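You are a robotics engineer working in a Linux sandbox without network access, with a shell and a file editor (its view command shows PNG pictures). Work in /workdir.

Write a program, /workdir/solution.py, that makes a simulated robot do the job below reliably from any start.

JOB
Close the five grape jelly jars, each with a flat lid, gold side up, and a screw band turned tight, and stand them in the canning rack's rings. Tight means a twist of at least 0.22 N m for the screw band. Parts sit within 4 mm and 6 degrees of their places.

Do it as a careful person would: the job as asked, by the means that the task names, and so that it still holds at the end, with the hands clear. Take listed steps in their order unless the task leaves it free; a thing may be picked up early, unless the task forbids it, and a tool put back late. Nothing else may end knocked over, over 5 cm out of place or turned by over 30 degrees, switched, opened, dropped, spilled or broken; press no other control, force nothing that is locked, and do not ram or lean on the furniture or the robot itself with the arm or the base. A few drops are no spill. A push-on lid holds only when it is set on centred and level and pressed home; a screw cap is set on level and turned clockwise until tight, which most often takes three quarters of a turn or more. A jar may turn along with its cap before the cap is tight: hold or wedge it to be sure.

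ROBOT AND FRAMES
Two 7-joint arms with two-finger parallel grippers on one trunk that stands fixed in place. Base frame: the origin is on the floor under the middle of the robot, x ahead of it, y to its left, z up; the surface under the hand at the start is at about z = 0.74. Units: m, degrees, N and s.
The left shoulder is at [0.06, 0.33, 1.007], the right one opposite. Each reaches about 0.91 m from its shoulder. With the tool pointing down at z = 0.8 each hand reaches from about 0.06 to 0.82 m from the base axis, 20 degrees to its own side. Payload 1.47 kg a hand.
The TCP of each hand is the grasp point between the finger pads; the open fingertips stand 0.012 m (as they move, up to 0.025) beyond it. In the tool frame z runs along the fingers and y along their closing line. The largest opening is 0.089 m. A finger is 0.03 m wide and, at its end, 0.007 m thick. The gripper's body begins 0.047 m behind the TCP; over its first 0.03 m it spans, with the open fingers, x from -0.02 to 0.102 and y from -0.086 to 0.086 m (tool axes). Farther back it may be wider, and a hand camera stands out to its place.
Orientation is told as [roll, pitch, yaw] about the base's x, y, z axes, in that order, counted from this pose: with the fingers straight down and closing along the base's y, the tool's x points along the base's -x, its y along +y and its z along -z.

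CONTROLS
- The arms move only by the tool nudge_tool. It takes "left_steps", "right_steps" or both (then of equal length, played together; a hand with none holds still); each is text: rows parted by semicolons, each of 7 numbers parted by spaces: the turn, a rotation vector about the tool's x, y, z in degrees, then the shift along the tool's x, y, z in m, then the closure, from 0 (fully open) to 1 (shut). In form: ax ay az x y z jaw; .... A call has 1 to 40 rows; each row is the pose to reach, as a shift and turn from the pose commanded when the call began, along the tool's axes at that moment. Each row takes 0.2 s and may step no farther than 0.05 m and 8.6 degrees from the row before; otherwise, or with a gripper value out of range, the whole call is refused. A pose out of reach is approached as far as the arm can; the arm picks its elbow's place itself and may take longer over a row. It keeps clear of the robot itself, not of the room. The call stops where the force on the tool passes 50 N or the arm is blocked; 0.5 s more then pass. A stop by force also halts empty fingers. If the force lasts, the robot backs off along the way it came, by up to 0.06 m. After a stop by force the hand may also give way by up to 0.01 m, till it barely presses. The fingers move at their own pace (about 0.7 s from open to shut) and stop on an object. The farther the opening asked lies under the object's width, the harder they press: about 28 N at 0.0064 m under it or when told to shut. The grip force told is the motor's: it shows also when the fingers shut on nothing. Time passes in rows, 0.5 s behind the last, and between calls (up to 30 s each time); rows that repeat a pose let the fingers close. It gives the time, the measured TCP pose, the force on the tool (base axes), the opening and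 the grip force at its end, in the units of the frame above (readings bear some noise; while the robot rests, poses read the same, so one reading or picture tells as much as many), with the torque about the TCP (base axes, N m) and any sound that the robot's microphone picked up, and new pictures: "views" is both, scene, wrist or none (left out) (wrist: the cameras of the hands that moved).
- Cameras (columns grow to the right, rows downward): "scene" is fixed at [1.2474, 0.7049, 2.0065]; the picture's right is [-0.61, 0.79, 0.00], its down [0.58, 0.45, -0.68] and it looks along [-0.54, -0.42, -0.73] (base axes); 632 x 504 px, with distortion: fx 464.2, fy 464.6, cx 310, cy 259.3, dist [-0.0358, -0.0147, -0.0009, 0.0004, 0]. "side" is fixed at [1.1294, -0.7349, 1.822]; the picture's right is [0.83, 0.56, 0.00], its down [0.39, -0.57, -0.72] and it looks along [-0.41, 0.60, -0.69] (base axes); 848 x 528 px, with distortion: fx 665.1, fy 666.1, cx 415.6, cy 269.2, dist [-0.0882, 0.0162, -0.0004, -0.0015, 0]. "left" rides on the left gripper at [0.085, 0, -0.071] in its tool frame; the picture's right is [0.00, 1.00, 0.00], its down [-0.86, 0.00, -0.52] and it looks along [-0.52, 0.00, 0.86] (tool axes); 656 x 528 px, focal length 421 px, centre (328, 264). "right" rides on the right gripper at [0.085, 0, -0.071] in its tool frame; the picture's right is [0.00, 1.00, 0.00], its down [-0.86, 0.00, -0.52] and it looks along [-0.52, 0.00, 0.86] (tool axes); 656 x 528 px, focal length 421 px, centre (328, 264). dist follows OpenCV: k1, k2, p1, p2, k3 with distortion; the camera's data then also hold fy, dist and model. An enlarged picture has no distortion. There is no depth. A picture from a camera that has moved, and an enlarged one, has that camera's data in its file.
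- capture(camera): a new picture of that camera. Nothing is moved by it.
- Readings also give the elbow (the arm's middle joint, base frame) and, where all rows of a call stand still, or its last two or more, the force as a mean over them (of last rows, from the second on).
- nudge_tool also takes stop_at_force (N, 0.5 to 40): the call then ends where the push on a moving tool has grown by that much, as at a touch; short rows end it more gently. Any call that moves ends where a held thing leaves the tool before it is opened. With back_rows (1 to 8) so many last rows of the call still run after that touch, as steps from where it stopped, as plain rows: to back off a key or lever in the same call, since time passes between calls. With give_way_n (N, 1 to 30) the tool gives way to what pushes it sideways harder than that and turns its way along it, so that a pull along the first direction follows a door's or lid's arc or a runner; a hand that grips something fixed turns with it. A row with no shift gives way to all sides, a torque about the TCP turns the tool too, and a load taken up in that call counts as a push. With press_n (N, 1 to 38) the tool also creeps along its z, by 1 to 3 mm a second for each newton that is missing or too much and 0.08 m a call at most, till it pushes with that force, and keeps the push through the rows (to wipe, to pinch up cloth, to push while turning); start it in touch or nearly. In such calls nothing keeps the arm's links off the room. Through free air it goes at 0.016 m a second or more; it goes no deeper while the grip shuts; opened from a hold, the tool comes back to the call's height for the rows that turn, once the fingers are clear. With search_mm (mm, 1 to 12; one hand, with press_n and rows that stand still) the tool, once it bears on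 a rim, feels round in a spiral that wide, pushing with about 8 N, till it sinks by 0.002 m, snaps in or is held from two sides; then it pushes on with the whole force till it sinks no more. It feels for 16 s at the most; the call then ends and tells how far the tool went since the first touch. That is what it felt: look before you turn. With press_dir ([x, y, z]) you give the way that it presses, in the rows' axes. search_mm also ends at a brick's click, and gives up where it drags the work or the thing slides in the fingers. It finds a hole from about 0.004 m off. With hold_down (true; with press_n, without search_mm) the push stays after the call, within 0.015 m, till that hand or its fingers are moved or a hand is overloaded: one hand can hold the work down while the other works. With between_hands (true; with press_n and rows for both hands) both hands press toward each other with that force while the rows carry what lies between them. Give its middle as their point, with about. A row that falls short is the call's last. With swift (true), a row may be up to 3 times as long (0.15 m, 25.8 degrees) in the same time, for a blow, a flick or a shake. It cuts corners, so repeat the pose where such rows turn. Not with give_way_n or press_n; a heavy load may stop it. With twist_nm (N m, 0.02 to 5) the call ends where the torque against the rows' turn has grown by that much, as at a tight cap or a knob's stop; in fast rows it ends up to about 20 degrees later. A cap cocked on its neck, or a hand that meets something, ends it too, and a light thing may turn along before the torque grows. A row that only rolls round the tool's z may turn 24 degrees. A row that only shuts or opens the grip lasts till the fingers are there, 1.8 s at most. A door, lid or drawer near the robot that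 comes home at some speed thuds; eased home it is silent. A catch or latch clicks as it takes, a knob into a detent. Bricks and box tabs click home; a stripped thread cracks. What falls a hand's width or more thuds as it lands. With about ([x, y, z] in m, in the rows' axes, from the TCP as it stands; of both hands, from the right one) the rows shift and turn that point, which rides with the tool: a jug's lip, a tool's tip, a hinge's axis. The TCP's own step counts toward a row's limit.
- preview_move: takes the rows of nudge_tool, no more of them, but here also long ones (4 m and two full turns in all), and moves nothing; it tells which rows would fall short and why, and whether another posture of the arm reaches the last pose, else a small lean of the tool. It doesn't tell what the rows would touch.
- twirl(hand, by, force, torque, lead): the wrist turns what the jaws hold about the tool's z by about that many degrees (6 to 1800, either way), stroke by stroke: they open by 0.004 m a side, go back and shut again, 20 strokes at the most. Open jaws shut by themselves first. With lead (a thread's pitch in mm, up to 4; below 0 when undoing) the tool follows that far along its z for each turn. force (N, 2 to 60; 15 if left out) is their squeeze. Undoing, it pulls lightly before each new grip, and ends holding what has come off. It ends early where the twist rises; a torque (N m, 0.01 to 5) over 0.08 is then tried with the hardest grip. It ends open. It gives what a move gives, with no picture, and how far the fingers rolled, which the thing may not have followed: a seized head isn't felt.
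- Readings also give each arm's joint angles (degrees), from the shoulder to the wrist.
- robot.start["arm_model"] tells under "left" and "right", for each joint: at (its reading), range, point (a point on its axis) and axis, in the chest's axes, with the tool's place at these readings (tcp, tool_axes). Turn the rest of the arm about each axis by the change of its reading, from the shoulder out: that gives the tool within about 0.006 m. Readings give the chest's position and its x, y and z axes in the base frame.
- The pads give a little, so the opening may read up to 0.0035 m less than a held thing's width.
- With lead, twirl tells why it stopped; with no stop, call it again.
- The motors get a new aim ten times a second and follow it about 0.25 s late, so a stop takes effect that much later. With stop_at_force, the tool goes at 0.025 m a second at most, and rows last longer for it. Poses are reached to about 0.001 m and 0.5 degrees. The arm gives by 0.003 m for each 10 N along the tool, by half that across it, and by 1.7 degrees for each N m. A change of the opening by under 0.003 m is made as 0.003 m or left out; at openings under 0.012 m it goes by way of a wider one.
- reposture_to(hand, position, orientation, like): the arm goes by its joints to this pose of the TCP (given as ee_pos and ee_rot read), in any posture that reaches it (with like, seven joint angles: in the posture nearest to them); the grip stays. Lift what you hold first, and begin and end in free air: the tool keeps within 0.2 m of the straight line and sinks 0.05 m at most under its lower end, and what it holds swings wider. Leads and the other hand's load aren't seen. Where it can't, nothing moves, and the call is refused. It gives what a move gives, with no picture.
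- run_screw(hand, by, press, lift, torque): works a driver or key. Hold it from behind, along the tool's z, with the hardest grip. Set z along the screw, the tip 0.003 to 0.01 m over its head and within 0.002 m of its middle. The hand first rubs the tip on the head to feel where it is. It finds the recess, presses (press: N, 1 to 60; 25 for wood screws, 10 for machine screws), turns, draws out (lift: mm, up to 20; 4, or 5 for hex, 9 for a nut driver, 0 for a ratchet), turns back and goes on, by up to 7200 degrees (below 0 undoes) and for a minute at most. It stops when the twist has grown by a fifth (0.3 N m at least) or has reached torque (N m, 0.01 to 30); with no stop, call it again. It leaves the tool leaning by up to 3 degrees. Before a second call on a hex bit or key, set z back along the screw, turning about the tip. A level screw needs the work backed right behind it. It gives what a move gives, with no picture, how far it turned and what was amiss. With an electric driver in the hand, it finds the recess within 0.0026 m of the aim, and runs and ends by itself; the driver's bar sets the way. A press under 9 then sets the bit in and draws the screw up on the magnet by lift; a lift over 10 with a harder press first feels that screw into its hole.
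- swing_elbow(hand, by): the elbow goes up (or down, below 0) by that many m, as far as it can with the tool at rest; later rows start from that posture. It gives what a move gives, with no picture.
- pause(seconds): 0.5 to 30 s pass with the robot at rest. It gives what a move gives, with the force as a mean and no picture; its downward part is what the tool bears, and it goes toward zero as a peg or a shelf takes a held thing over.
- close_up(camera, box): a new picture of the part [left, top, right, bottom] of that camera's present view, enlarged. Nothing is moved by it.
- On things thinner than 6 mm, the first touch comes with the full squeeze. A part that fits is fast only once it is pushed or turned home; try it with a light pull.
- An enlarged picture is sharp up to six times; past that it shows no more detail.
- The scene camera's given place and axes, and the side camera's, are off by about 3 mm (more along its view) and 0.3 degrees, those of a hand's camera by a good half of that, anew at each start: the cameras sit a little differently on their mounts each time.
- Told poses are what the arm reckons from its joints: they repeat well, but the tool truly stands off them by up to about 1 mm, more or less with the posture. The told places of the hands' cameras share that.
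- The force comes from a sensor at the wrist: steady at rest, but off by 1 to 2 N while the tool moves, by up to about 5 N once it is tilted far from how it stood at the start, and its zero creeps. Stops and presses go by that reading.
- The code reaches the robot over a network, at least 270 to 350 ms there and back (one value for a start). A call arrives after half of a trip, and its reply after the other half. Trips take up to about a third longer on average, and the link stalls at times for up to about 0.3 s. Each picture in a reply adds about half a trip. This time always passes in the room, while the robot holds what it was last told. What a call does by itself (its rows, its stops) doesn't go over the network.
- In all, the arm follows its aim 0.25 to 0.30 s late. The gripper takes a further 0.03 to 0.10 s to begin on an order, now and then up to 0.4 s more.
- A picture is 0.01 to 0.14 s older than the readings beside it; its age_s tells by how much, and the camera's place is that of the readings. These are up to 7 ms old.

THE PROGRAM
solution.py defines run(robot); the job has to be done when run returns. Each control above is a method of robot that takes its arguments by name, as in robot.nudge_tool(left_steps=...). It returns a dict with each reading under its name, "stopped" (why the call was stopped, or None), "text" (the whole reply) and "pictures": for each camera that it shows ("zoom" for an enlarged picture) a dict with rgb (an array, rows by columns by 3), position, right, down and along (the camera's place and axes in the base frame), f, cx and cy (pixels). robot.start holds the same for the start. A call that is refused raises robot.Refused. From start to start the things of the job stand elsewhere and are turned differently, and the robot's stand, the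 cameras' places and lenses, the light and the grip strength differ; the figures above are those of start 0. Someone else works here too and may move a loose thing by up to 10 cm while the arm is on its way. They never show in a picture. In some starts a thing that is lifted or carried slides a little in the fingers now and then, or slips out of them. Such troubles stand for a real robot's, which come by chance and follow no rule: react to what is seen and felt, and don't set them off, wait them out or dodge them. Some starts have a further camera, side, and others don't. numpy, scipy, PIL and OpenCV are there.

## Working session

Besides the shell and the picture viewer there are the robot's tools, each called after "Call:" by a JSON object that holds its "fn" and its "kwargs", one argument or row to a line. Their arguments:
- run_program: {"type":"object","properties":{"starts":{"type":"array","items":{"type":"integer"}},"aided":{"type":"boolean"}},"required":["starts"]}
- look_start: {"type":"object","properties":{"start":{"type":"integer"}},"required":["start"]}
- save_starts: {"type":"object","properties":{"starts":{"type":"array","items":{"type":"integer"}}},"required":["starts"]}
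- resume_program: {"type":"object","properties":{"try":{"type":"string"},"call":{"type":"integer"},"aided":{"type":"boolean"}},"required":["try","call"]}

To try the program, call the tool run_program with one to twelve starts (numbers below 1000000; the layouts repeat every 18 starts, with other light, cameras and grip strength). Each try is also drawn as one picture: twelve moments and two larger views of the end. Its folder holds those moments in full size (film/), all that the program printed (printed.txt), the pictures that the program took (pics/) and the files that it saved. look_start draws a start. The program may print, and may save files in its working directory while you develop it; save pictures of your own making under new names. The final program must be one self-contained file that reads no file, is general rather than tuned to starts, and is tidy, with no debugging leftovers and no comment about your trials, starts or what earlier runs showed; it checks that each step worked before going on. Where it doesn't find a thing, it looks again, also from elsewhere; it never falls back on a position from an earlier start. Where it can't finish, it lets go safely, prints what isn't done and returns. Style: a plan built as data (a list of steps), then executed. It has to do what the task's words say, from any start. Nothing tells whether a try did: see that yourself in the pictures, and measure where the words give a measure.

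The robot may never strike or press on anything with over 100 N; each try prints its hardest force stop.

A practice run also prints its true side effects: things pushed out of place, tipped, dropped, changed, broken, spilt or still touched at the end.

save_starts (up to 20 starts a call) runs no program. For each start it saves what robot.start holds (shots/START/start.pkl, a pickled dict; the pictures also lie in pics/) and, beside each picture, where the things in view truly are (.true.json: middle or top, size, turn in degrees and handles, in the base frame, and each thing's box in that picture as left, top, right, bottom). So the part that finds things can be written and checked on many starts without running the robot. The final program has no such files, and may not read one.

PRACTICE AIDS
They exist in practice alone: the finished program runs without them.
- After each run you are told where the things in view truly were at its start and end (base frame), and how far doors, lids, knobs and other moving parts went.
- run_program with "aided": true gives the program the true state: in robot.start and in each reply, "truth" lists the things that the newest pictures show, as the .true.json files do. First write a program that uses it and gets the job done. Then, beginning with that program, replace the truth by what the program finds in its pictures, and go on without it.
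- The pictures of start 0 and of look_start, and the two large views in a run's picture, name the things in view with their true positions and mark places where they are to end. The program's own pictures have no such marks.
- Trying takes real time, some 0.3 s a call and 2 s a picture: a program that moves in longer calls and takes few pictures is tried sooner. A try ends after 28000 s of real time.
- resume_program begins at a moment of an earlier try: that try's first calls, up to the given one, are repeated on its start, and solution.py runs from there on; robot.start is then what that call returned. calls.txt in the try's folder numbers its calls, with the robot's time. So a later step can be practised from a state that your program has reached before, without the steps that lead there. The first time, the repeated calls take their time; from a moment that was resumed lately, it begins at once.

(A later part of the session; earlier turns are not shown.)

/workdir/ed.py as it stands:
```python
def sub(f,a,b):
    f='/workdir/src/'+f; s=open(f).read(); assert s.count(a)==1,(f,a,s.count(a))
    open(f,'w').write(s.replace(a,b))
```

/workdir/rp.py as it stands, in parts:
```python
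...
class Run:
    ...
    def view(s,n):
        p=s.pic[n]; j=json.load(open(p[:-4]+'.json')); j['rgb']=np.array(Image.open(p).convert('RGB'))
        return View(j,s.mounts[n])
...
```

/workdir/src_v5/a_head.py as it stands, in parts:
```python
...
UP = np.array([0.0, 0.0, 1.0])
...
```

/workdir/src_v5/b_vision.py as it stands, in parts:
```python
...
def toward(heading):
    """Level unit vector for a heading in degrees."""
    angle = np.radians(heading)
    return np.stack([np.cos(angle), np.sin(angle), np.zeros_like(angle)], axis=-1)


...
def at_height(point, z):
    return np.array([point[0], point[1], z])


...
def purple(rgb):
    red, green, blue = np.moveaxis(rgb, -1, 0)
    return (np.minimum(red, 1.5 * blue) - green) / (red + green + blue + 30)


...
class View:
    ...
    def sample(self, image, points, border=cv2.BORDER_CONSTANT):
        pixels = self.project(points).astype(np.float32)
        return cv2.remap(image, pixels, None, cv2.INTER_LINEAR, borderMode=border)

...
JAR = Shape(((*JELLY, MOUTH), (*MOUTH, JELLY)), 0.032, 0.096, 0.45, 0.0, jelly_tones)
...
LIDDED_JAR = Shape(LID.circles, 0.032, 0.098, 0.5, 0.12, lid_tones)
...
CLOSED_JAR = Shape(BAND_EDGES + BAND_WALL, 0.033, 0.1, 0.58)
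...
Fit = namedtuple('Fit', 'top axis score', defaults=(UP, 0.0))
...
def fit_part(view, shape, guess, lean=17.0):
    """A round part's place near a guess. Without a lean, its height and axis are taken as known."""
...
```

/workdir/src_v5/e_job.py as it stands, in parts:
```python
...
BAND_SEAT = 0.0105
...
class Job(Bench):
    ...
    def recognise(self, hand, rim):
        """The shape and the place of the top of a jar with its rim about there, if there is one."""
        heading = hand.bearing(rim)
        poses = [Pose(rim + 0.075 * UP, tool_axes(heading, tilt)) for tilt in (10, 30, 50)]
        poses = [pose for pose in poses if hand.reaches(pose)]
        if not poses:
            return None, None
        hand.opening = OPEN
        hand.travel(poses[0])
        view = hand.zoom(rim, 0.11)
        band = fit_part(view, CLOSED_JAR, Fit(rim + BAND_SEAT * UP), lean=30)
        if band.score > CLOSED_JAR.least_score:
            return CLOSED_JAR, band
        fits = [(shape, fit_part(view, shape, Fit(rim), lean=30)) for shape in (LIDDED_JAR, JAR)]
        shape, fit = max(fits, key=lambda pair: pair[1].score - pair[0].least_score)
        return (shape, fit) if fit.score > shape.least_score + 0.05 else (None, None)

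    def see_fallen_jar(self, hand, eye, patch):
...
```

```bash
cd /workdir && ls runs | grep -v "^03[01]" | tr '\n' ' ' | cut -c1-1500; cat > t60.py <<'EOF'
exec(open('/workdir/rp.py').read())
import os
out={}
for d in sorted(glob.glob('/workdir/runs/024_*'))+sorted(glob.glob('/workdir/runs/031_*')):
    if not os.path.exists(d+'/log.txt'): continue
    r=Run(os.path.basename(d)); step=None; steps={}
    for l in r.log:
        if l.startswith('== '): step=l[3:8]
        m=re.match(r' +(fit|lvl) (\d+)',l)
        if m: steps[int(m[2])]=step
    seen=set()
    for f in r.fits:
        st=steps[f['n']]
        if f['kind']!='fit' or f['top'][2]<0.83 or f['top'][2]>0.85 or f['score']<0.55: continue
        cls={('bring','jar'):'open',('centr','lid'):'lidded',('stand','band'):'closed'}.get((st,f['name']))
        if not cls or cls in seen or (cls=='open' and abs(f['top'][2]-.836)>.004): continue
        seen.add(cls)
        v=r.view(f['n']); rim=at_height(f['top'],0.836)
        sc=[fit_part(v,CLOSED_JAR,Fit(rim+0.0105*UP),lean=30).score]+[fit_part(v,s,Fit(rim),lean=30).score for s in (LIDDED_JAR,JAR)]
        pts=rim+0.012*toward(np.arange(0,360,30.0))
        p=np.median(purple(v.sample(v.rgb,pts[None])))
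        print(os.path.basename(d),cls,np.round(sc,2),'purple %.2f'%p,flush=True)
EOF
timeout 570 python3 t60.py | sort -k2,2 -s
```

```text
002_start6 003_start0 004_start0 005_start0 006_start0 007_start0 008_start0 009_start0 010_start1 010_start13 010_start17 010_start4 010_start6 010_start9 011_start0 012_start0 013_start0 014_start0 015_start0 016_start0 017_start0 018_start13 018_start6 018_start8 018_start9 019_start1 019_start10 019_start11 019_start12 019_start13 019_start15 019_start17 019_start2 019_start3 019_start4 019_start5 019_start7 020_start0 020_start1 020_start10 020_start13 020_start14 020_start16 020_start2 020_start3 020_start5 020_start6 020_start8 020_start9 021_start0 021_start1 021_start10 021_start13 021_start14 021_start16 021_start2 021_start3 021_start5 021_start6 021_start8 021_start9 022_start2 023_start2 024_start18 024_start19 024_start20 024_start21 024_start22 024_start23 024_start24 024_start25 024_start26 024_start27 024_start28 024_start29 025_start29 026_start29 027_start0 027_start1 027_start10 027_start13 027_start14 027_start16 027_start2 027_start3 027_start5 027_start6 027_start8 027_start9 028_start3 029_start0 029_start1 029_start10 029_start13 029_start14 029_start16 029_start2 029_start3 029_start5 029_start6 029_start8 029_start9 
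024_start18 closed [0.8  0.75 0.67] purple -0.12
024_start19 closed [0.82 0.7  0.61] purple -0.14
024_start20 closed [0.8  0.68 0.6 ] purple -0.09
024_start21 closed [0.82 0.71 0.54] purple -0.11
024_start22 closed [0.8  0.57 0.64] purple -0.09
024_start23 closed [0.77 0.68 0.61] purple -0.12
024_start24 closed [0.82 0.73 0.62] purple -0.15
024_start25 closed [0.77 0.64 0.6 ] purple -0.11
024_start26 closed [0.82 0.71 0.55] purple -0.12
024_start27 closed [0.81 0.69 0.72] purple -0.15
024_start28 closed [0.78 0.69 0.62] purple -0.12
024_start29 closed [0.8  0.42 0.65] purple -0.12
031_start0 closed [0.83 0.7  0.45] purple -0.09
031_start1 closed [0.82 0.67 0.53] purple -0.11
031_start10 closed [0.82 0.67 0.53] purple -0.11
031_start13 closed [0.81 0.43 0.69] purple -0.11
031_start14 closed [0.83 0.6  0.55] purple -0.14
031_start2 closed [0.81 0.71 0.64] purple -0.13
031_start3 closed [0.83 0.6  0.5 ] purple -0.11
031_start9 closed [0.84 0.72 0.49] purple -0.11
024_start18 lidded [0.51 0.74 0.4 ] purple -0.14
024_start19 lidded [0.5  0.71 0.41] purple -0.08
024_start20 lidded [0.47 0.72 0.4 ] purple -0.10
024_start21 lidded [0.56 0.74 0.39] purple -0.13
024_start22 lidded [0.53 0.77 0.42] purple -0.10
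024_start23 lidded [0.51 0.77 0.4 ] purple -0.11
024_start24 lidded [0.52 0.77 0.41] purple -0.14
024_start25 lidded [0.54 0.75 0.44] purple -0.08
024_start26 lidded [0.49 0.72 0.37] purple -0.10
024_start27 lidded [0.55 0.73 0.43] purple -0.14
024_start28 lidded [0.55 0.77 0.41] purple -0.10
024_start29 lidded [0.53 0.77 0.35] purple -0.07
031_start0 lidded [0.5  0.7  0.39] purple -0.13
031_start1 lidded [0.53 0.74 0.4 ] purple -0.09
031_start10 lidded [0.53 0.74 0.4 ] purple -0.09
031_start13 lidded [0.45 0.68 0.45] purple -0.14
031_start14 lidded [0.51 0.7  0.35] purple -0.11
031_start2 lidded [0.53 0.79 0.46] purple -0.11
031_start3 lidded [0.49 0.69 0.38] purple -0.15
031_start9 lidded [0.5  0.74 0.39] purple -0.15
024_start18 open [0.52 0.56 0.75] purple 0.25
024_start19 open [0.48 0.38 0.68] purple 0.25
024_start20 open [0.45 0.57 0.78] purple 0.27
024_start21 open [0.53 0.48 0.8 ] purple 0.22
024_start22 open [0.47 0.58 0.81] purple 0.27
024_start23 open [0.51 0.45 0.77] purple 0.25
024_start24 open [0.51 0.56 0.73] purple 0.26
024_start25 open [0.47 0.53 0.77] purple 0.26
024_start26 open [0.52 0.49 0.81] purple 0.31
024_start27 open [0.49 0.48 0.65] purple 0.30
024_start28 open [0.48 0.42 0.8 ] purple 0.27
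024_start29 open [0.5  0.52 0.76] purple 0.28
031_start0 open [0.47 0.4  0.75] purple 0.28
031_start1 open [0.49 0.49 0.77] purple 0.27
031_start10 open [0.49 0.49 0.77] purple 0.27
031_start13 open [0.47 0.48 0.7 ] purple 0.27
031_start14 open [0.52 0.46 0.77] purple 0.28
031_start2 open [0.54 0.55 0.73] purple 0.22
031_start3 open [0.52 0.5  0.75] purple 0.26
031_start9 open [0.5  0.44 0.79] purple 0.35
```

```bash
cd /workdir && PYTHONPATH=/workdir python3 - <<'EOF'
from ed import sub
sub('e_job.py', '''        band = fit_part(view, CLOSED_JAR, Fit(rim + BAND_SEAT * UP), lean=30)
        if band.score > CLOSED_JAR.least_score:
            return CLOSED_JAR, band
        fits = [(shape, fit_part(view, shape, Fit(rim), lean=30)) for shape in (LIDDED_JAR, JAR)]
        shape, fit = max(fits, key=lambda pair: pair[1].score - pair[0].least_score)
        return (shape, fit) if fit.score > shape.least_score + 0.05 else (None, None)
''', '''        fits = [(shape, fit_part(view, shape, Fit(rim + seat * UP), lean=30))
                for shape, seat in ((CLOSED_JAR, BAND_SEAT), (LIDDED_JAR, 0.0), (JAR, 0.0))]
        return max((pair for pair in fits if pair[1].score > 0.56), default=(None, None),
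                   key=lambda pair: pair[1].score + 0.12 * (pair[0] is CLOSED_JAR))
''')
EOF
./build.sh && awk 'length>100' solution.py | wc -l && python3 -m pyflakes solution.py 2>&1 | head; grep -n "start\b\|trial\|run 0" solution.py | grep '#\|"""' | head; md5sum solution.py
```

```text
1623 final.py
0
python3.13: No module named pyflakes
38ebb02b22f1ba892873d7baafaac126  solution.py
```

Call:
{"fn": "run_program", "kwargs": {
  "starts": [30,31,32,33,34,35,36,37,38,39,40,41],
  "aided": false
}}

```text
start 30: the program ran to its end; ended at 1696 s after 730 calls; force stops 0; side effects: none; picture: runs/032_start30/film.png
truly, at the start (base frame, m): canning rack middle [0.598, 0.164, 0.771], turned -87.0 degrees; grape jelly jar middle [0.479, 0.517, 0.796], turned -116.0 degrees; flat lid middle [0.62, -0.055, 0.758], turned -90.0 degrees; grape jelly jar middle [0.468, 0.406, 0.796], turned -82.0 degrees; flat lid middle [0.62, -0.145, 0.758], turned -90.0 degrees; grape jelly jar middle [0.59, 0.472, 0.796], turned -107.0 degrees; flat lid middle [0.62, -0.235, 0.758], turned -90.0 degrees; grape jelly jar middle [0.716, 0.518, 0.796], turned -152.0 degrees; flat lid middle [0.701, -0.1, 0.758], turned -90.0 degrees; grape jelly jar middle [0.584, 0.378, 0.796], turned 62.0 degrees; flat lid middle [0.701, -0.19, 0.758], turned -90.0 degrees; screw band middle [0.458, -0.055, 0.757], turned -90.0 degrees; screw band middle [0.458, -0.145, 0.757], turned -90.0 degrees; screw band middle [0.458, -0.235, 0.757], turned -90.0 degrees; screw band middle [0.538, -0.1, 0.757], turned -90.0 degrees; screw band middle [0.538, -0.19, 0.757], turned -90.0 degrees
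truly, at the end (base frame, m): canning rack middle [0.598, 0.164, 0.771], turned -87.0 degrees; grape jelly jar middle [0.533, 0.204, 0.793], turned -136.0 degrees; flat lid middle [0.616, 0.238, 0.841], turned -56.0 degrees; grape jelly jar middle [0.673, 0.17, 0.793], turned -80.0 degrees; flat lid middle [0.672, 0.17, 0.841], turned 40.0 degrees; grape jelly jar middle [0.626, 0.094, 0.793], turned 176.0 degrees; flat lid middle [0.533, 0.204, 0.841], turned 27.0 degrees; grape jelly jar middle [0.54, 0.117, 0.793], turned 178.0 degrees; flat lid middle [0.626, 0.094, 0.841], turned -76.0 degrees; grape jelly jar middle [0.616, 0.237, 0.793], turned -13.0 degrees; flat lid middle [0.54, 0.116, 0.841], turned -12.0 degrees; screw band middle [0.616, 0.237, 0.836], turned -126.0 degrees; screw band middle [0.626, 0.094, 0.836], turned 15.0 degrees; screw band middle [0.54, 0.117, 0.836], turned -18.0 degrees; screw band middle [0.673, 0.17, 0.836], turned -21.0 degrees; screw band middle [0.533, 0.204, 0.836], turned 17.0 degrees
All five jars are closed tight and stand in the rack.

start 31: the program ran to its end; ended at 1740 s after 736 calls; force stops 0; side effects: none; picture: runs/032_start31/film.png
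truly, at the start (base frame, m): canning rack middle [0.733, 0.235, 0.771], turned -9.0 degrees; grape jelly jar middle [0.54, 0.62, 0.796], turned -114.0 degrees; flat lid middle [0.67, 0.045, 0.758], turned -90.0 degrees; grape jelly jar middle [0.524, 0.439, 0.796], turned 58.0 degrees; flat lid middle [0.67, -0.045, 0.758], turned -90.0 degrees; grape jelly jar middle [0.603, 0.528, 0.796], turned -100.0 degrees; flat lid middle [0.67, -0.135, 0.758], turned -90.0 degrees; grape jelly jar middle [0.727, 0.588, 0.796], turned 167.0 degrees; flat lid middle [0.751, 0.0, 0.758], turned -90.0 degrees; grape jelly jar middle [0.689, 0.462, 0.796], turned 135.0 degrees; flat lid middle [0.751, -0.09, 0.758], turned -90.0 degrees; screw band middle [0.53, 0.11, 0.753], turned 93.0 degrees; screw band middle [0.508, -0.045, 0.757], turned -90.0 degrees; screw band middle [0.517, -0.183, 0.755], turned -113.0 degrees; screw band middle [0.588, 0.0, 0.757], turned -90.0 degrees; screw band middle [0.588, -0.09, 0.757], turned -90.0 degrees
truly, at the end (base frame, m): canning rack middle [0.733, 0.235, 0.771], turned -9.0 degrees; grape jelly jar middle [0.665, 0.268, 0.793], turned -64.0 degrees; flat lid middle [0.808, 0.247, 0.841], turned 34.0 degrees; grape jelly jar middle [0.809, 0.247, 0.793], turned 117.0 degrees; flat lid middle [0.743, 0.308, 0.841], turned 16.0 degrees; grape jelly jar middle [0.768, 0.168, 0.793], turned -28.0 degrees; flat lid middle [0.665, 0.267, 0.841], turned 88.0 degrees; grape jelly jar middle [0.682, 0.182, 0.793], turned -179.0 degrees; flat lid middle [0.769, 0.168, 0.841], turned 66.0 degrees; grape jelly jar middle [0.743, 0.308, 0.793], turned 170.0 degrees; flat lid middle [0.682, 0.182, 0.841], turned 32.0 degrees; screw band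 middle [0.809, 0.247, 0.836], turned -159.0 degrees; screw band middle [0.768, 0.168, 0.836], turned 96.0 degrees; screw band middle [0.682, 0.182, 0.836], turned 14.0 degrees; screw band middle [0.743, 0.308, 0.836], turned 17.0 degrees; screw band middle [0.665, 0.268, 0.836], turned 78.0 degrees
Setback at "stand jar 4 in the rack": something slipped in the left hand
All five jars are closed tight and stand in the rack.

start 32: the program ran to its end; ended at 1667 s after 718 calls; force stops 0; side effects: none; picture: runs/032_start32/film.png
truly, at the start (base frame, m): canning rack middle [0.603, 0.148, 0.771], turned -96.0 degrees; grape jelly jar middle [0.508, 0.51, 0.796], turned 160.0 degrees; flat lid middle [0.67, -0.055, 0.758], turned -90.0 degrees; grape jelly jar middle [0.527, 0.363, 0.796], turned -86.0 degrees; flat lid middle [0.67, -0.145, 0.758], turned -90.0 degrees; grape jelly jar middle [0.611, 0.437, 0.796], turned -95.0 degrees; flat lid middle [0.67, -0.235, 0.758], turned -90.0 degrees; grape jelly jar middle [0.696, 0.51, 0.796], turned -75.0 degrees; flat lid middle [0.751, -0.1, 0.758], turned -90.0 degrees; grape jelly jar middle [0.616, 0.333, 0.796], turned 179.0 degrees; flat lid middle [0.751, -0.19, 0.758], turned -90.0 degrees; screw band middle [0.508, -0.055, 0.757], turned -90.0 degrees; screw band middle [0.508, -0.145, 0.757], turned -90.0 degrees; screw band middle [0.508, -0.235, 0.757], turned -90.0 degrees; screw band middle [0.588, -0.1, 0.757], turned -90.0 degrees; screw band middle [0.588, -0.19, 0.757], turned -90.0 degrees
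truly, at the end (base frame, m): canning rack middle [0.603, 0.148, 0.771], turned -96.0 degrees; grape jelly jar middle [0.545, 0.198, 0.793], turned 172.0 degrees; flat lid middle [0.632, 0.217, 0.841], turned -56.0 degrees; grape jelly jar middle [0.632, 0.217, 0.793], turned -111.0 degrees; flat lid middle [0.677, 0.14, 0.841], turned 7.0 degrees; grape jelly jar middle [0.618, 0.073, 0.793], turned -161.0 degrees; flat lid middle [0.545, 0.198, 0.841], turned 16.0 degrees; grape jelly jar middle [0.538, 0.109, 0.793], turned -107.0 degrees; flat lid middle [0.618, 0.073, 0.841], turned -99.0 degrees; grape jelly jar middle [0.677, 0.14, 0.793], turned 131.0 degrees; flat lid middle [0.538, 0.109, 0.841], turned -23.0 degrees; screw band middle [0.632, 0.217, 0.836], turned 37.0 degrees; screw band middle [0.618, 0.073, 0.836], turned -7.0 degrees; screw band middle [0.538, 0.109, 0.836], turned -29.0 degrees; screw band middle [0.677, 0.14, 0.836], turned -42.0 degrees; screw band middle [0.545, 0.198, 0.836], turned 8.0 degrees
All five jars are closed tight and stand in the rack.

start 33: the program ran to its end; ended at 1714 s after 721 calls; force stops 0; side effects: none; picture: runs/032_start33/film.png
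truly, at the start (base frame, m): canning rack middle [0.61, 0.14, 0.771], turned -90.0 degrees; grape jelly jar middle [0.482, 0.5, 0.796], turned -104.0 degrees; flat lid middle [0.62, -0.055, 0.758], turned -90.0 degrees; grape jelly jar middle [0.464, 0.402, 0.796], turned -9.0 degrees; flat lid middle [0.62, -0.145, 0.758], turned -90.0 degrees; grape jelly jar middle [0.56, 0.42, 0.796], turned -90.0 degrees; flat lid middle [0.62, -0.235, 0.758], turned -90.0 degrees; grape jelly jar middle [0.701, 0.5, 0.793], turned 59.0 degrees; flat lid middle [0.701, -0.1, 0.758], turned -90.0 degrees; grape jelly jar middle [0.58, 0.313, 0.796], turned -174.0 degrees; flat lid middle [0.701, -0.19, 0.758], turned -90.0 degrees; screw band middle [0.458, -0.055, 0.757], turned -90.0 degrees; screw band middle [0.458, -0.145, 0.757], turned -90.0 degrees; screw band middle [0.458, -0.235, 0.757], turned -90.0 degrees; screw band middle [0.538, -0.1, 0.757], turned -90.0 degrees; screw band middle [0.538, -0.19, 0.757], turned -90.0 degrees
truly, at the end (base frame, m): canning rack middle [0.61, 0.14, 0.771], turned -90.0 degrees; grape jelly jar middle [0.551, 0.185, 0.793], turned -74.0 degrees; flat lid middle [0.687, 0.141, 0.841], turned 29.0 degrees; grape jelly jar middle [0.633, 0.213, 0.793], turned -22.0 degrees; flat lid middle [0.633, 0.213, 0.841], turned 54.0 degrees; grape jelly jar middle [0.634, 0.07, 0.793], turned -115.0 degrees; flat lid middle [0.55, 0.185, 0.841], turned 78.0 degrees; grape jelly jar middle [0.55, 0.096, 0.793], turned 59.0 degrees; flat lid middle [0.634, 0.07, 0.841], turned -27.0 degrees; grape jelly jar middle [0.686, 0.141, 0.793], turned -92.0 degrees; flat lid middle [0.55, 0.096, 0.841], turned 36.0 degrees; screw band middle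 [0.686, 0.141, 0.836], turned -23.0 degrees; screw band middle [0.634, 0.07, 0.836], turned 61.0 degrees; screw band middle [0.55, 0.096, 0.836], turned 32.0 degrees; screw band middle [0.633, 0.213, 0.836], turned -7.0 degrees; screw band middle [0.551, 0.185, 0.836], turned 67.0 degrees
All five jars are closed tight and stand in the rack.

start 34: the program ran to its end; ended at 1737 s after 748 calls; force stops 0; side effects: none; picture: runs/032_start34/film.png
truly, at the start (base frame, m): canning rack middle [0.605, 0.175, 0.771], turned -91.0 degrees; grape jelly jar middle [0.482, 0.55, 0.796], turned -104.0 degrees; flat lid middle [0.62, -0.005, 0.758], turned -90.0 degrees; grape jelly jar middle [0.482, 0.39, 0.796], turned -81.0 degrees; flat lid middle [0.62, -0.095, 0.758], turned -90.0 degrees; grape jelly jar middle [0.56, 0.47, 0.796], turned -90.0 degrees; flat lid middle [0.62, -0.185, 0.758], turned -90.0 degrees; grape jelly jar middle [0.638, 0.55, 0.796], turned -70.0 degrees; flat lid middle [0.701, -0.05, 0.758], turned -90.0 degrees; grape jelly jar middle [0.66, 0.373, 0.796], turned 150.0 degrees; flat lid middle [0.701, -0.14, 0.758], turned -90.0 degrees; screw band middle [0.458, -0.005, 0.757], turned -90.0 degrees; screw band middle [0.458, -0.095, 0.757], turned -90.0 degrees; screw band middle [0.502, -0.222, 0.757], turned -173.0 degrees; screw band middle [0.538, -0.05, 0.757], turned -90.0 degrees; screw band middle [0.538, -0.14, 0.757], turned -90.0 degrees
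truly, at the end (base frame, m): canning rack middle [0.605, 0.175, 0.771], turned -91.0 degrees; grape jelly jar middle [0.544, 0.22, 0.793], turned -26.0 degrees; flat lid middle [0.63, 0.247, 0.841], turned -35.0 degrees; grape jelly jar middle [0.63, 0.246, 0.793], turned -96.0 degrees; flat lid middle [0.681, 0.175, 0.841], turned 39.0 degrees; grape jelly jar middle [0.627, 0.104, 0.793], turned -128.0 degrees; flat lid middle [0.544, 0.22, 0.841], turned 130.0 degrees; grape jelly jar middle [0.544, 0.133, 0.793], turned -84.0 degrees; flat lid middle [0.627, 0.104, 0.841], turned -34.0 degrees; grape jelly jar middle [0.68, 0.175, 0.793], turned -178.0 degrees; flat lid middle [0.544, 0.133, 0.841], turned 15.0 degrees; screw band middle [0.63, 0.246, 0.836], turned 74.0 degrees; screw band middle [0.627, 0.104, 0.836], turned -2.0 degrees; screw band middle [0.544, 0.133, 0.836], turned -69.0 degrees; screw band middle [0.68, 0.175, 0.836], turned 18.0 degrees; screw band middle [0.544, 0.22, 0.836], turned 104.0 degrees
Setback at "stand jar 4 in the rack": something slipped in the left hand
All five jars are closed tight and stand in the rack.

start 35: the program ran to its end; ended at 1676 s after 725 calls; force stops 0; side effects: none; picture: runs/032_start35/film.png
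truly, at the start (base frame, m): canning rack middle [0.624, 0.138, 0.771], turned -92.0 degrees; grape jelly jar middle [0.453, 0.437, 0.796], turned 61.0 degrees; flat lid middle [0.62, -0.055, 0.758], turned -90.0 degrees; grape jelly jar middle [0.528, 0.328, 0.796], turned 57.0 degrees; flat lid middle [0.62, -0.145, 0.758], turned -90.0 degrees; grape jelly jar middle [0.56, 0.42, 0.796], turned -90.0 degrees; flat lid middle [0.62, -0.235, 0.758], turned -90.0 degrees; grape jelly jar middle [0.703, 0.498, 0.793], turned -100.0 degrees; flat lid middle [0.701, -0.1, 0.758], turned -90.0 degrees; grape jelly jar middle [0.653, 0.356, 0.796], turned -10.0 degrees; flat lid middle [0.701, -0.19, 0.758], turned -90.0 degrees; screw band middle [0.444, 0.002, 0.754], turned 103.0 degrees; screw band middle [0.458, -0.145, 0.757], turned -90.0 degrees; screw band middle [0.511, -0.286, 0.755], turned 70.0 degrees; screw band middle [0.538, -0.1, 0.757], turned -90.0 degrees; screw band middle [0.538, -0.19, 0.757], turned -90.0 degrees
truly, at the end (base frame, m): canning rack middle [0.624, 0.138, 0.771], turned -92.0 degrees; grape jelly jar middle [0.645, 0.065, 0.793], turned 20.0 degrees; flat lid middle [0.7, 0.135, 0.841], turned 27.0 degrees; grape jelly jar middle [0.7, 0.135, 0.793], turned 88.0 degrees; flat lid middle [0.65, 0.208, 0.841], turned 43.0 degrees; grape jelly jar middle [0.563, 0.184, 0.793], turned -39.0 degrees; flat lid middle [0.563, 0.184, 0.841], turned 85.0 degrees; grape jelly jar middle [0.56, 0.097, 0.793], turned -103.0 degrees; flat lid middle [0.645, 0.065, 0.841], turned -41.0 degrees; grape jelly jar middle [0.65, 0.209, 0.793], turned -5.0 degrees; flat lid middle [0.56, 0.097, 0.841], turned 37.0 degrees; screw band middle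 [0.7, 0.135, 0.836], turned -129.0 degrees; screw band middle [0.645, 0.065, 0.836], turned -8.0 degrees; screw band middle [0.56, 0.097, 0.836], turned -161.0 degrees; screw band middle [0.65, 0.209, 0.836], turned -18.0 degrees; screw band middle [0.563, 0.184, 0.836], turned 64.0 degrees
All five jars are closed tight and stand in the rack.

start 36: the program ran to its end; ended at 1664 s after 714 calls; force stops 0; side effects: none; picture: runs/032_start36/film.png
truly, at the start (base frame, m): canning rack middle [0.669, 0.177, 0.771], turned -92.0 degrees; grape jelly jar middle [0.499, 0.5, 0.796], turned 160.0 degrees; flat lid middle [0.67, -0.005, 0.758], turned -90.0 degrees; grape jelly jar middle [0.59, 0.371, 0.796], turned 11.0 degrees; flat lid middle [0.67, -0.095, 0.758], turned -90.0 degrees; grape jelly jar middle [0.61, 0.47, 0.796], turned -90.0 degrees; flat lid middle [0.67, -0.185, 0.758], turned -90.0 degrees; grape jelly jar middle [0.729, 0.579, 0.796], turned -150.0 degrees; flat lid middle [0.751, -0.05, 0.758], turned -90.0 degrees; grape jelly jar middle [0.688, 0.39, 0.796], turned -98.0 degrees; flat lid middle [0.751, -0.14, 0.758], turned -90.0 degrees; screw band middle [0.508, -0.005, 0.757], turned -90.0 degrees; screw band middle [0.508, -0.095, 0.757], turned -90.0 degrees; screw band middle [0.508, -0.185, 0.757], turned -90.0 degrees; screw band middle [0.588, -0.05, 0.757], turned -90.0 degrees; screw band middle [0.588, -0.18, 0.757], turned 177.0 degrees
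truly, at the end (base frame, m): canning rack middle [0.669, 0.177, 0.771], turned -92.0 degrees; grape jelly jar middle [0.609, 0.223, 0.793], turned -173.0 degrees; flat lid middle [0.695, 0.249, 0.841], turned -30.0 degrees; grape jelly jar middle [0.695, 0.248, 0.793], turned -12.0 degrees; flat lid middle [0.745, 0.175, 0.841], turned 36.0 degrees; grape jelly jar middle [0.69, 0.104, 0.793], turned -135.0 degrees; flat lid middle [0.609, 0.223, 0.841], turned 65.0 degrees; grape jelly jar middle [0.608, 0.134, 0.793], turned -166.0 degrees; flat lid middle [0.691, 0.104, 0.841], turned -47.0 degrees; grape jelly jar middle [0.745, 0.175, 0.793], turned -67.0 degrees; flat lid middle [0.608, 0.134, 0.841], turned 13.0 degrees; screw band middle [0.695, 0.248, 0.836], turned 80.0 degrees; screw band middle [0.69, 0.104, 0.836], turned -53.0 degrees; screw band middle [0.609, 0.223, 0.836], turned 55.0 degrees; screw band middle [0.745, 0.175, 0.836], turned 32.0 degrees; screw band middle [0.608, 0.134, 0.836], turned -84.0 degrees
All five jars are closed tight and stand in the rack.

start 37: the program ran to its end; ended at 1756 s after 759 calls; force stops 0; side effects: none; picture: runs/032_start37/film.png
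truly, at the start (base frame, m): canning rack middle [0.648, 0.135, 0.771], turned -10.0 degrees; grape jelly jar middle [0.451, 0.438, 0.796], turned 6.0 degrees; flat lid middle [0.62, -0.055, 0.758], turned -90.0 degrees; grape jelly jar middle [0.482, 0.34, 0.796], turned -81.0 degrees; flat lid middle [0.62, -0.145, 0.758], turned -90.0 degrees; grape jelly jar middle [0.56, 0.42, 0.796], turned -90.0 degrees; flat lid middle [0.62, -0.235, 0.758], turned -90.0 degrees; grape jelly jar middle [0.63, 0.518, 0.796], turned -27.0 degrees; flat lid middle [0.701, -0.1, 0.758], turned -90.0 degrees; grape jelly jar middle [0.622, 0.325, 0.796], turned 69.0 degrees; flat lid middle [0.701, -0.19, 0.758], turned -90.0 degrees; screw band middle [0.458, -0.055, 0.757], turned -90.0 degrees; screw band middle [0.458, -0.145, 0.757], turned -90.0 degrees; screw band middle [0.458, -0.235, 0.757], turned -90.0 degrees; screw band middle [0.538, -0.1, 0.757], turned -90.0 degrees; screw band middle [0.538, -0.19, 0.757], turned -90.0 degrees
truly, at the end (base frame, m): canning rack middle [0.648, 0.135, 0.771], turned -10.0 degrees; grape jelly jar middle [0.582, 0.17, 0.793], turned 74.0 degrees; flat lid middle [0.723, 0.145, 0.841], turned 48.0 degrees; grape jelly jar middle [0.723, 0.145, 0.793], turned 3.0 degrees; flat lid middle [0.662, 0.209, 0.841], turned 83.0 degrees; grape jelly jar middle [0.681, 0.067, 0.793], turned 107.0 degrees; flat lid middle [0.581, 0.17, 0.841], turned 108.0 degrees; grape jelly jar middle [0.595, 0.084, 0.793], turned 0.0 degrees; flat lid middle [0.681, 0.067, 0.841], turned -163.0 degrees; grape jelly jar middle [0.662, 0.208, 0.793], turned 148.0 degrees; flat lid middle [0.594, 0.084, 0.841], turned 68.0 degrees; screw band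 middle [0.723, 0.145, 0.836], turned -2.0 degrees; screw band middle [0.681, 0.067, 0.836], turned -74.0 degrees; screw band middle [0.595, 0.084, 0.836], turned 60.0 degrees; screw band middle [0.662, 0.208, 0.836], turned 62.0 degrees; screw band middle [0.582, 0.17, 0.836], turned 97.0 degrees
Setback at "stand jar 3 in the rack": something slipped in the left hand
All five jars are closed tight and stand in the rack.

start 38: the program ran to its end; ended at 1708 s after 720 calls; force stops 0; side effects: none; picture: runs/032_start38/film.png
truly, at the start (base frame, m): canning rack middle [0.629, 0.041, 0.771], turned 84.0 degrees; grape jelly jar middle [0.497, 0.416, 0.796], turned 73.0 degrees; flat lid middle [0.62, -0.153, 0.758], turned -89.0 degrees; grape jelly jar middle [0.467, 0.249, 0.796], turned 88.0 degrees; flat lid middle [0.621, -0.243, 0.758], turned -89.0 degrees; grape jelly jar middle [0.56, 0.32, 0.796], turned -90.0 degrees; flat lid middle [0.622, -0.333, 0.758], turned -89.0 degrees; grape jelly jar middle [0.672, 0.425, 0.796], turned 160.0 degrees; flat lid middle [0.701, -0.198, 0.758], turned -89.0 degrees; grape jelly jar middle [0.638, 0.24, 0.796], turned -98.0 degrees; flat lid middle [0.702, -0.288, 0.758], turned -89.0 degrees; screw band middle [0.458, -0.155, 0.757], turned -89.0 degrees; screw band middle [0.459, -0.245, 0.757], turned -89.0 degrees; screw band middle [0.46, -0.335, 0.757], turned -89.0 degrees; screw band middle [0.538, -0.199, 0.757], turned -89.0 degrees; screw band middle [0.539, -0.289, 0.757], turned -89.0 degrees
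truly, at the end (base frame, m): canning rack middle [0.629, 0.041, 0.771], turned 84.0 degrees; grape jelly jar middle [0.613, 0.115, 0.793], turned 131.0 degrees; flat lid middle [0.685, -0.009, 0.841], turned 7.0 degrees; grape jelly jar middle [0.685, -0.009, 0.793], turned 131.0 degrees; flat lid middle [0.694, 0.079, 0.841], turned 62.0 degrees; grape jelly jar middle [0.598, -0.028, 0.793], turned -32.0 degrees; flat lid middle [0.555, 0.049, 0.841], turned 22.0 degrees; grape jelly jar middle [0.555, 0.049, 0.793], turned 139.0 degrees; flat lid middle [0.598, -0.028, 0.841], turned 35.0 degrees; grape jelly jar middle [0.694, 0.078, 0.793], turned -41.0 degrees; flat lid middle [0.613, 0.115, 0.841], turned 95.0 degrees; screw band middle [0.685, -0.009, 0.836], turned 108.0 degrees; screw band middle [0.598, -0.028, 0.836], turned 134.0 degrees; screw band middle [0.555, 0.049, 0.836], turned 17.0 degrees; screw band middle [0.694, 0.078, 0.836], turned 3.0 degrees; screw band middle [0.613, 0.115, 0.836], turned 92.0 degrees
All five jars are closed tight and stand in the rack.

start 39: the program ran to its end; ended at 1875 s after 778 calls; force stops 0; side effects: none; picture: runs/032_start39/film.png
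truly, at the start (base frame, m): canning rack middle [0.661, 0.201, 0.771], turned 4.0 degrees; grape jelly jar middle [0.609, 0.573, 0.796], turned -51.0 degrees; flat lid middle [0.67, -0.005, 0.758], turned -90.0 degrees; grape jelly jar middle [0.532, 0.39, 0.796], turned -81.0 degrees; flat lid middle [0.67, -0.095, 0.758], turned -90.0 degrees; grape jelly jar middle [0.61, 0.47, 0.796], turned -90.0 degrees; flat lid middle [0.67, -0.185, 0.758], turned -90.0 degrees; grape jelly jar middle [0.73, 0.482, 0.796], turned -14.0 degrees; flat lid middle [0.751, -0.05, 0.758], turned -90.0 degrees; grape jelly jar middle [0.709, 0.384, 0.796], turned -115.0 degrees; flat lid middle [0.751, -0.14, 0.758], turned -90.0 degrees; screw band middle [0.508, -0.005, 0.757], turned -90.0 degrees; screw band middle [0.508, -0.095, 0.757], turned -90.0 degrees; screw band middle [0.508, -0.185, 0.757], turned -90.0 degrees; screw band middle [0.588, -0.05, 0.757], turned -90.0 degrees; screw band middle [0.588, -0.14, 0.757], turned -90.0 degrees
truly, at the end (base frame, m): canning rack middle [0.661, 0.201, 0.771], turned 4.0 degrees; grape jelly jar middle [0.622, 0.138, 0.793], turned -23.0 degrees; flat lid middle [0.731, 0.229, 0.841], turned 18.0 degrees; grape jelly jar middle [0.731, 0.228, 0.793], turned -28.0 degrees; flat lid middle [0.659, 0.276, 0.841], turned 54.0 degrees; grape jelly jar middle [0.711, 0.144, 0.793], turned -111.0 degrees; flat lid middle [0.589, 0.22, 0.841], turned 76.0 degrees; grape jelly jar middle [0.59, 0.22, 0.793], turned 43.0 degrees; flat lid middle [0.711, 0.144, 0.841], turned -22.0 degrees; grape jelly jar middle [0.658, 0.276, 0.793], turned -62.0 degrees; flat lid middle [0.623, 0.138, 0.841], turned 44.0 degrees; screw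 band middle [0.731, 0.228, 0.836], turned 128.0 degrees; screw band middle [0.711, 0.144, 0.836], turned 48.0 degrees; screw band middle [0.622, 0.138, 0.836], turned 38.0 degrees; screw band middle [0.658, 0.276, 0.836], turned 32.0 degrees; screw band middle [0.59, 0.22, 0.836], turned 64.0 degrees
Setback at "set a band on jar 4": the jar is not under the band
All five jars are closed tight and stand in the rack.

start 40: the program ran to its end; ended at 1706 s after 709 calls; force stops 0; side effects: none; picture: runs/032_start40/film.png
truly, at the start (base frame, m): canning rack middle [0.71, 0.136, 0.771], turned -89.0 degrees; grape jelly jar middle [0.635, 0.51, 0.796], turned 70.0 degrees; flat lid middle [0.715, -0.05, 0.758], turned -88.0 degrees; grape jelly jar middle [0.623, 0.325, 0.796], turned 36.0 degrees; flat lid middle [0.718, -0.14, 0.758], turned -88.0 degrees; grape jelly jar middle [0.66, 0.42, 0.796], turned -90.0 degrees; flat lid middle [0.721, -0.23, 0.758], turned -88.0 degrees; grape jelly jar middle [0.801, 0.509, 0.793], turned 100.0 degrees; flat lid middle [0.798, -0.093, 0.758], turned -88.0 degrees; grape jelly jar middle [0.752, 0.352, 0.796], turned 57.0 degrees; flat lid middle [0.8, -0.183, 0.758], turned -88.0 degrees; screw band middle [0.553, -0.055, 0.757], turned -88.0 degrees; screw band middle [0.556, -0.145, 0.757], turned -88.0 degrees; screw band middle [0.559, -0.235, 0.757], turned -88.0 degrees; screw band middle [0.635, -0.098, 0.757], turned -88.0 degrees; screw band middle [0.637, -0.188, 0.757], turned -88.0 degrees
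truly, at the end (base frame, m): canning rack middle [0.71, 0.136, 0.771], turned -89.0 degrees; grape jelly jar middle [0.647, 0.179, 0.793], turned 118.0 degrees; flat lid middle [0.786, 0.137, 0.841], turned 24.0 degrees; grape jelly jar middle [0.786, 0.137, 0.793], turned 82.0 degrees; flat lid middle [0.733, 0.208, 0.841], turned 33.0 degrees; grape jelly jar middle [0.735, 0.065, 0.793], turned 60.0 degrees; flat lid middle [0.647, 0.179, 0.841], turned 79.0 degrees; grape jelly jar middle [0.651, 0.091, 0.793], turned 103.0 degrees; flat lid middle [0.736, 0.065, 0.841], turned 104.0 degrees; grape jelly jar middle [0.732, 0.208, 0.793], turned 73.0 degrees; flat lid middle [0.651, 0.091, 0.841], turned 32.0 degrees; screw band middle [0.786, 0.137, 0.836], turned 138.0 degrees; screw band middle [0.735, 0.065, 0.836], turned -172.0 degrees; screw band middle [0.651, 0.091, 0.836], turned 28.0 degrees; screw band middle [0.732, 0.208, 0.836], turned -14.0 degrees; screw band middle [0.647, 0.179, 0.836], turned 72.0 degrees
All five jars are closed tight and stand in the rack.

start 41: the program ran to its end; ended at 1763 s after 725 calls; force stops 0; side effects: none; picture: runs/032_start41/film.png
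truly, at the start (base frame, m): canning rack middle [0.683, 0.189, 0.771], turned -91.0 degrees; grape jelly jar middle [0.608, 0.572, 0.796], turned 0.0 degrees; flat lid middle [0.67, -0.005, 0.758], turned -90.0 degrees; grape jelly jar middle [0.558, 0.375, 0.796], turned 143.0 degrees; flat lid middle [0.67, -0.095, 0.758], turned -90.0 degrees; grape jelly jar middle [0.602, 0.471, 0.796], turned -90.0 degrees; flat lid middle [0.67, -0.185, 0.758], turned -90.0 degrees; grape jelly jar middle [0.72, 0.551, 0.796], turned 125.0 degrees; flat lid middle [0.751, -0.05, 0.758], turned -90.0 degrees; grape jelly jar middle [0.696, 0.427, 0.796], turned 2.0 degrees; flat lid middle [0.751, -0.14, 0.758], turned -90.0 degrees; screw band middle [0.508, -0.005, 0.757], turned -90.0 degrees; screw band middle [0.508, -0.095, 0.757], turned -90.0 degrees; screw band middle [0.508, -0.185, 0.757], turned -90.0 degrees; screw band middle [0.588, -0.05, 0.757], turned -90.0 degrees; screw band middle [0.588, -0.14, 0.757], turned -90.0 degrees
truly, at the end (base frame, m): canning rack middle [0.683, 0.189, 0.771], turned -91.0 degrees; grape jelly jar middle [0.621, 0.233, 0.793], turned 18.0 degrees; flat lid middle [0.707, 0.261, 0.841], turned -39.0 degrees; grape jelly jar middle [0.707, 0.26, 0.793], turned 131.0 degrees; flat lid middle [0.759, 0.187, 0.841], turned 36.0 degrees; grape jelly jar middle [0.759, 0.187, 0.793], turned -87.0 degrees; flat lid middle [0.621, 0.233, 0.841], turned 58.0 degrees; grape jelly jar middle [0.622, 0.146, 0.793], turned 97.0 degrees; flat lid middle [0.704, 0.116, 0.841], turned -53.0 degrees; grape jelly jar middle [0.704, 0.116, 0.793], turned -44.0 degrees; flat lid middle [0.622, 0.146, 0.841], turned 10.0 degrees; screw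 band middle [0.707, 0.26, 0.836], turned 72.0 degrees; screw band middle [0.704, 0.116, 0.836], turned 39.0 degrees; screw band middle [0.622, 0.146, 0.836], turned -2.0 degrees; screw band middle [0.759, 0.187, 0.836], turned 17.0 degrees; screw band middle [0.621, 0.233, 0.836], turned 46.0 degrees
All five jars are closed tight and stand in the rack.
```

```bash
cd /workdir && md5sum solution.py final.py && cp solution.py keep_v6.py && rm -rf src_v6 && cp -r src src_v6; ls runs/032_start39 | head; ls runs/032_start39/film; cat runs/032_start39/printed.txt; head -3 runs/032_start39/calls.txt; cat mont.py; cat st.py
```

```text
38ebb02b22f1ba892873d7baafaac126  solution.py
38ebb02b22f1ba892873d7baafaac126  final.py
calls.txt
film
film.png
pics
printed.txt
solution.py
00_0s.png
01_59s.png
02_112s.png
03_196s.png
04_279s.png
05_441s.png
06_613s.png
07_902s.png
08_1061s.png
09_1331s.png
10_1567s.png
11_1875s.png
Setback at "set a band on jar 4": the jar is not under the band
All five jars are closed tight and stand in the rack.
1 3.9 s reposture_to
2 7.7 s reposture_to
3 9.6 s reposture_to
import sys
from PIL import Image, ImageDraw
def mont(files,out,cols=3,w=656,h=528):
    rows=(len(files)+cols-1)//cols
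    W=Image.new('RGB',(cols*w,rows*h))
    for j,f in enumerate(files):
        im=Image.open(f).convert('RGB'); im.thumbnail((w,h))
        ImageDraw.Draw(im).text((3,3),'/'.join(f.split('/')[-3:]),fill=(255,255,0))
        W.paste(im,(w*(j%cols),h*(j//cols)))
    W.save(out)
if __name__=='__main__':
    cols=int(sys.argv[2]); w=int(sys.argv[3])
    mont(sys.argv[4:],sys.argv[1],cols,w,int(w*528/656))
import re,glob,sys,numpy as np
num=lambda t:np.array([float(x) for x in re.split('[ ,]+',t.strip())])
for d in sorted(glob.glob('runs/'+sys.argv[1]+'*')):
    L=open(d+'/log.txt').read().split('\n'); step=''; tw=[]; fmax=(0,0); odd=[]; lows=[]; rest=0; best=0; gf=[]
    for l in L:
        if l.startswith('=='):
            if step.startswith('tighten'): tw.append(round(best,2))
            step=l[3:].split(' call')[0]; best=0
        m=re.match(r'(\d+) (\w+) ([lr]) (\d+) (\{.*?\})? t \S+ \[(.*?)\] \[(.*?)\] \[(.*?)\] tz (\S+) w (\S+) (\S+)',l)
        if m:
            f=np.linalg.norm(num(m[8])); fmax=max(fmax,(round(f,1),int(m[1])))
            if step.startswith('tighten') and m[3]=='l':
                if float(m[11])<3: rest=float(m[9])
                best=max(best,float(m[9])-rest)
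            if float(m[11])>3: gf.append(float(m[11]))
        m=re.match(r' +(fit|lvl) (\d+) (\w+) \[(.*?)\] tilt (\S+) score (\S+) moved \[(.*?)\](?: ERR \[(.*?)\] (\S+))?',l)
        if m and not step.startswith(('calib','RECOVER')):
            mv=num(m[7]); sc=float(m[6])
            if np.abs(mv).max()>5.5 and not step.startswith('bring') or (m[8] and np.abs(num(m[8])).max()>2.6): odd.append(f'{m[2]} {step[:9]} {m[3]} z{num(m[4])[2]} mv{mv} t{m[5]} s{sc} E[{m[8]}] {m[9]}')
            if sc<0.58: lows.append(f'{m[2]}:{m[3]}{sc}')
    print(d[5:],'twist',tw,'F',fmax,'grip',min(gf),max(gf),'low',' '.join(lows))
    for o in odd: print('     ',o)
```

View /workdir/runs/032_start39/film.png

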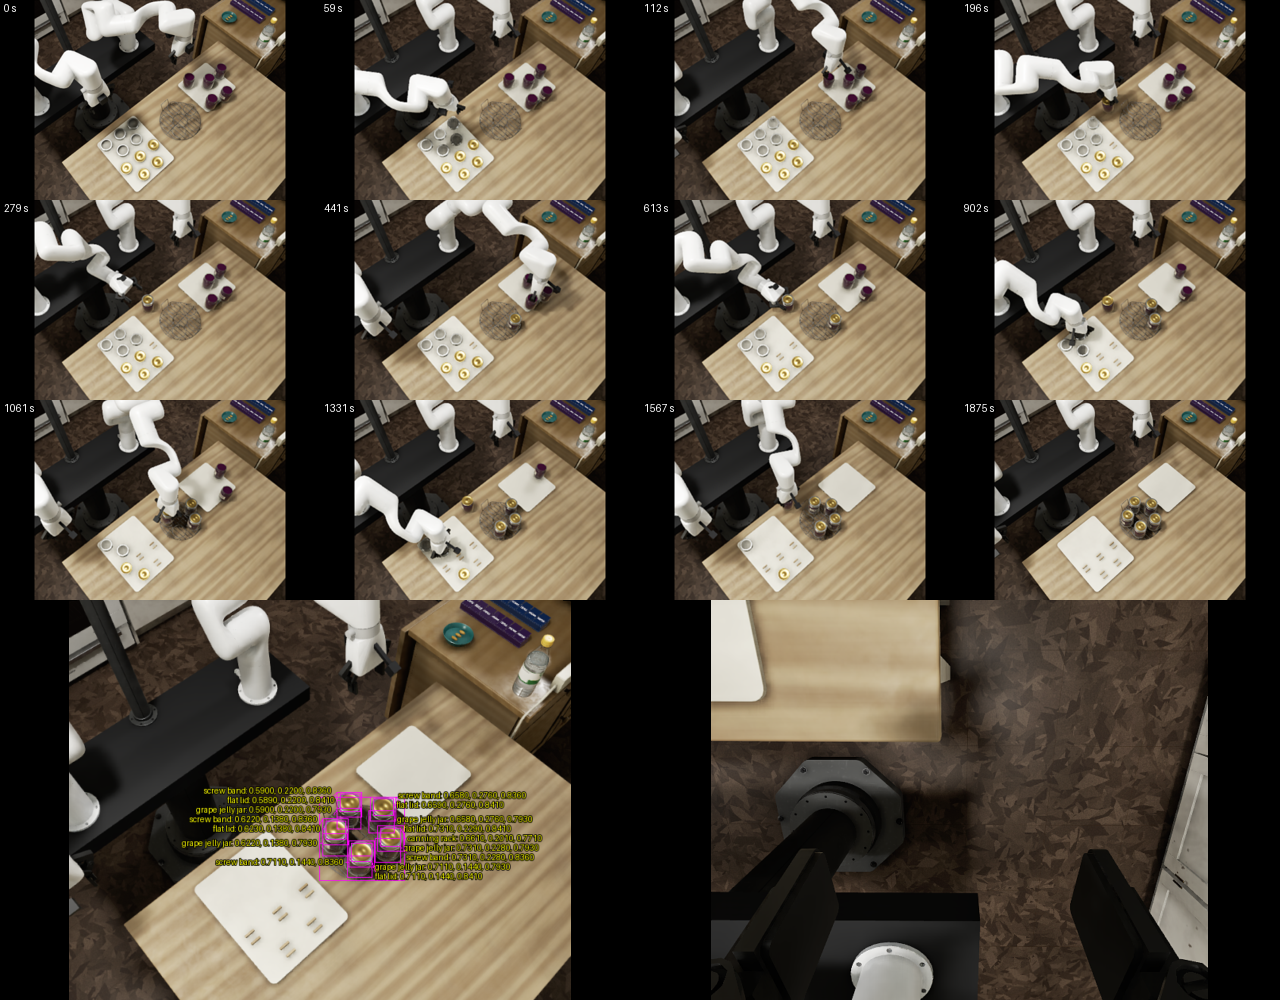

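```bash
cd /workdir && awk '$2>1320 && $2<1520' runs/032_start39/calls.txt | awk '{printf "%s:%s:%s ", $1,$2,substr($4,1,5)}'; echo; ls runs/032_start39/pics/*.png | sed 's/.*\///' | sort -n | awk -F_ '$1>540 && $1<680' | tr '\n' ' '
python3 - <<'EOF'
from PIL import Image, ImageDraw
import glob
W=Image.new('RGB',(4*400,3*320))
for j,s in enumerate(range(30,42)):
    f=sorted(glob.glob(f'/workdir/runs/032_start{s}/film/*.png'))[-1]
    im=Image.open(f).convert('RGB'); w,h=im.size
    im=im.crop((int(w*.25),int(h*.27),int(w*.8),int(h*.82))).resize((400,320),Image.LANCZOS)
    ImageDraw.Draw(im).text((3,3),str(s),fill=(255,255,0)); W.paste(im,(400*(j%4),320*(j//4)))
W.save('/workdir/v/ends032.png')
EOF
```

```text
543:1320.5:nudge 544:1322.8:repos 545:1323.1:captu 546:1327.3:nudge 547:1327.7:close 548:1331.4:nudge 549:1333.5:nudge 550:1335.4:nudge 551:1338.8:nudge 552:1343.5:nudge 553:1343.8:close 554:1346.3:close 555:1348.6:nudge 556:1350.1:nudge 557:1351.6:nudge 558:1353.0:nudge 559:1356.3:nudge 560:1357.6:nudge 561:1359.5:nudge 562:1359.8:close 563:1363.7:nudge 564:1366.4:repos 565:1371.0:repos 566:1373.5:nudge 567:1373.9:close 568:1380.1:nudge 569:1382.2:nudge 570:1385.7:nudge 571:1386.0:close 572:1390.1:nudge 573:1392.7:nudge 574:1394.1:nudge 575:1395.9:nudge 576:1400.3:nudge 577:1401.5:nudge 578:1403.4:nudge 579:1404.7:nudge 580:1406.7:nudge 581:1411.2:nudge 582:1412.6:nudge 583:1414.6:nudge 584:1416.0:nudge 585:1418.0:nudge 586:1422.3:nudge 587:1423.8:nudge 588:1425.8:nudge 589:1427.1:nudge 590:1429.0:nudge 591:1431.9:nudge 592:1433.3:nudge 593:1434.6:nudge 594:1435.9:nudge 595:1437.2:nudge 596:1438.6:nudge 597:1439.9:nudge 598:1441.1:nudge 599:1442.8:nudge 600:1443.2:close 601:1446.9:nudge 602:1448.8:repos 603:1450.1:nudge 604:1452.2:nudge 605:1455.1:nudge 606:1459.2:repos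 607:1460.5:nudge 608:1463.2:repos 609:1463.5:captu 610:1470.2:nudge 611:1470.6:close 612:1473.9:nudge 613:1476.8:nudge 614:1479.0:nudge 615:1482.2:nudge 616:1484.2:nudge 617:1491.7:nudge 618:1496.7:nudge 619:1501.8:nudge 620:1504.1:nudge 621:1504.5:captu 622:1505.3:close 623:1508.2:nudge 624:1514.5:nudge 625:1515.8:nudge 626:1517.8:nudge 627:1518.2:close 
542_zoom.png 553_zoom.png 555_zoom.png 561_zoom.png 562_zoom.png 580_left.png 582_left.png 584_zoom.png 596_zoom.png 600_right.png 602_zoom.png 609_zoom.png 610_zoom.png 618_zoom.png 623_zoom.png 627_zoom.png 657_zoom.png 666_left.png 668_zoom.png 679_left.png 
```

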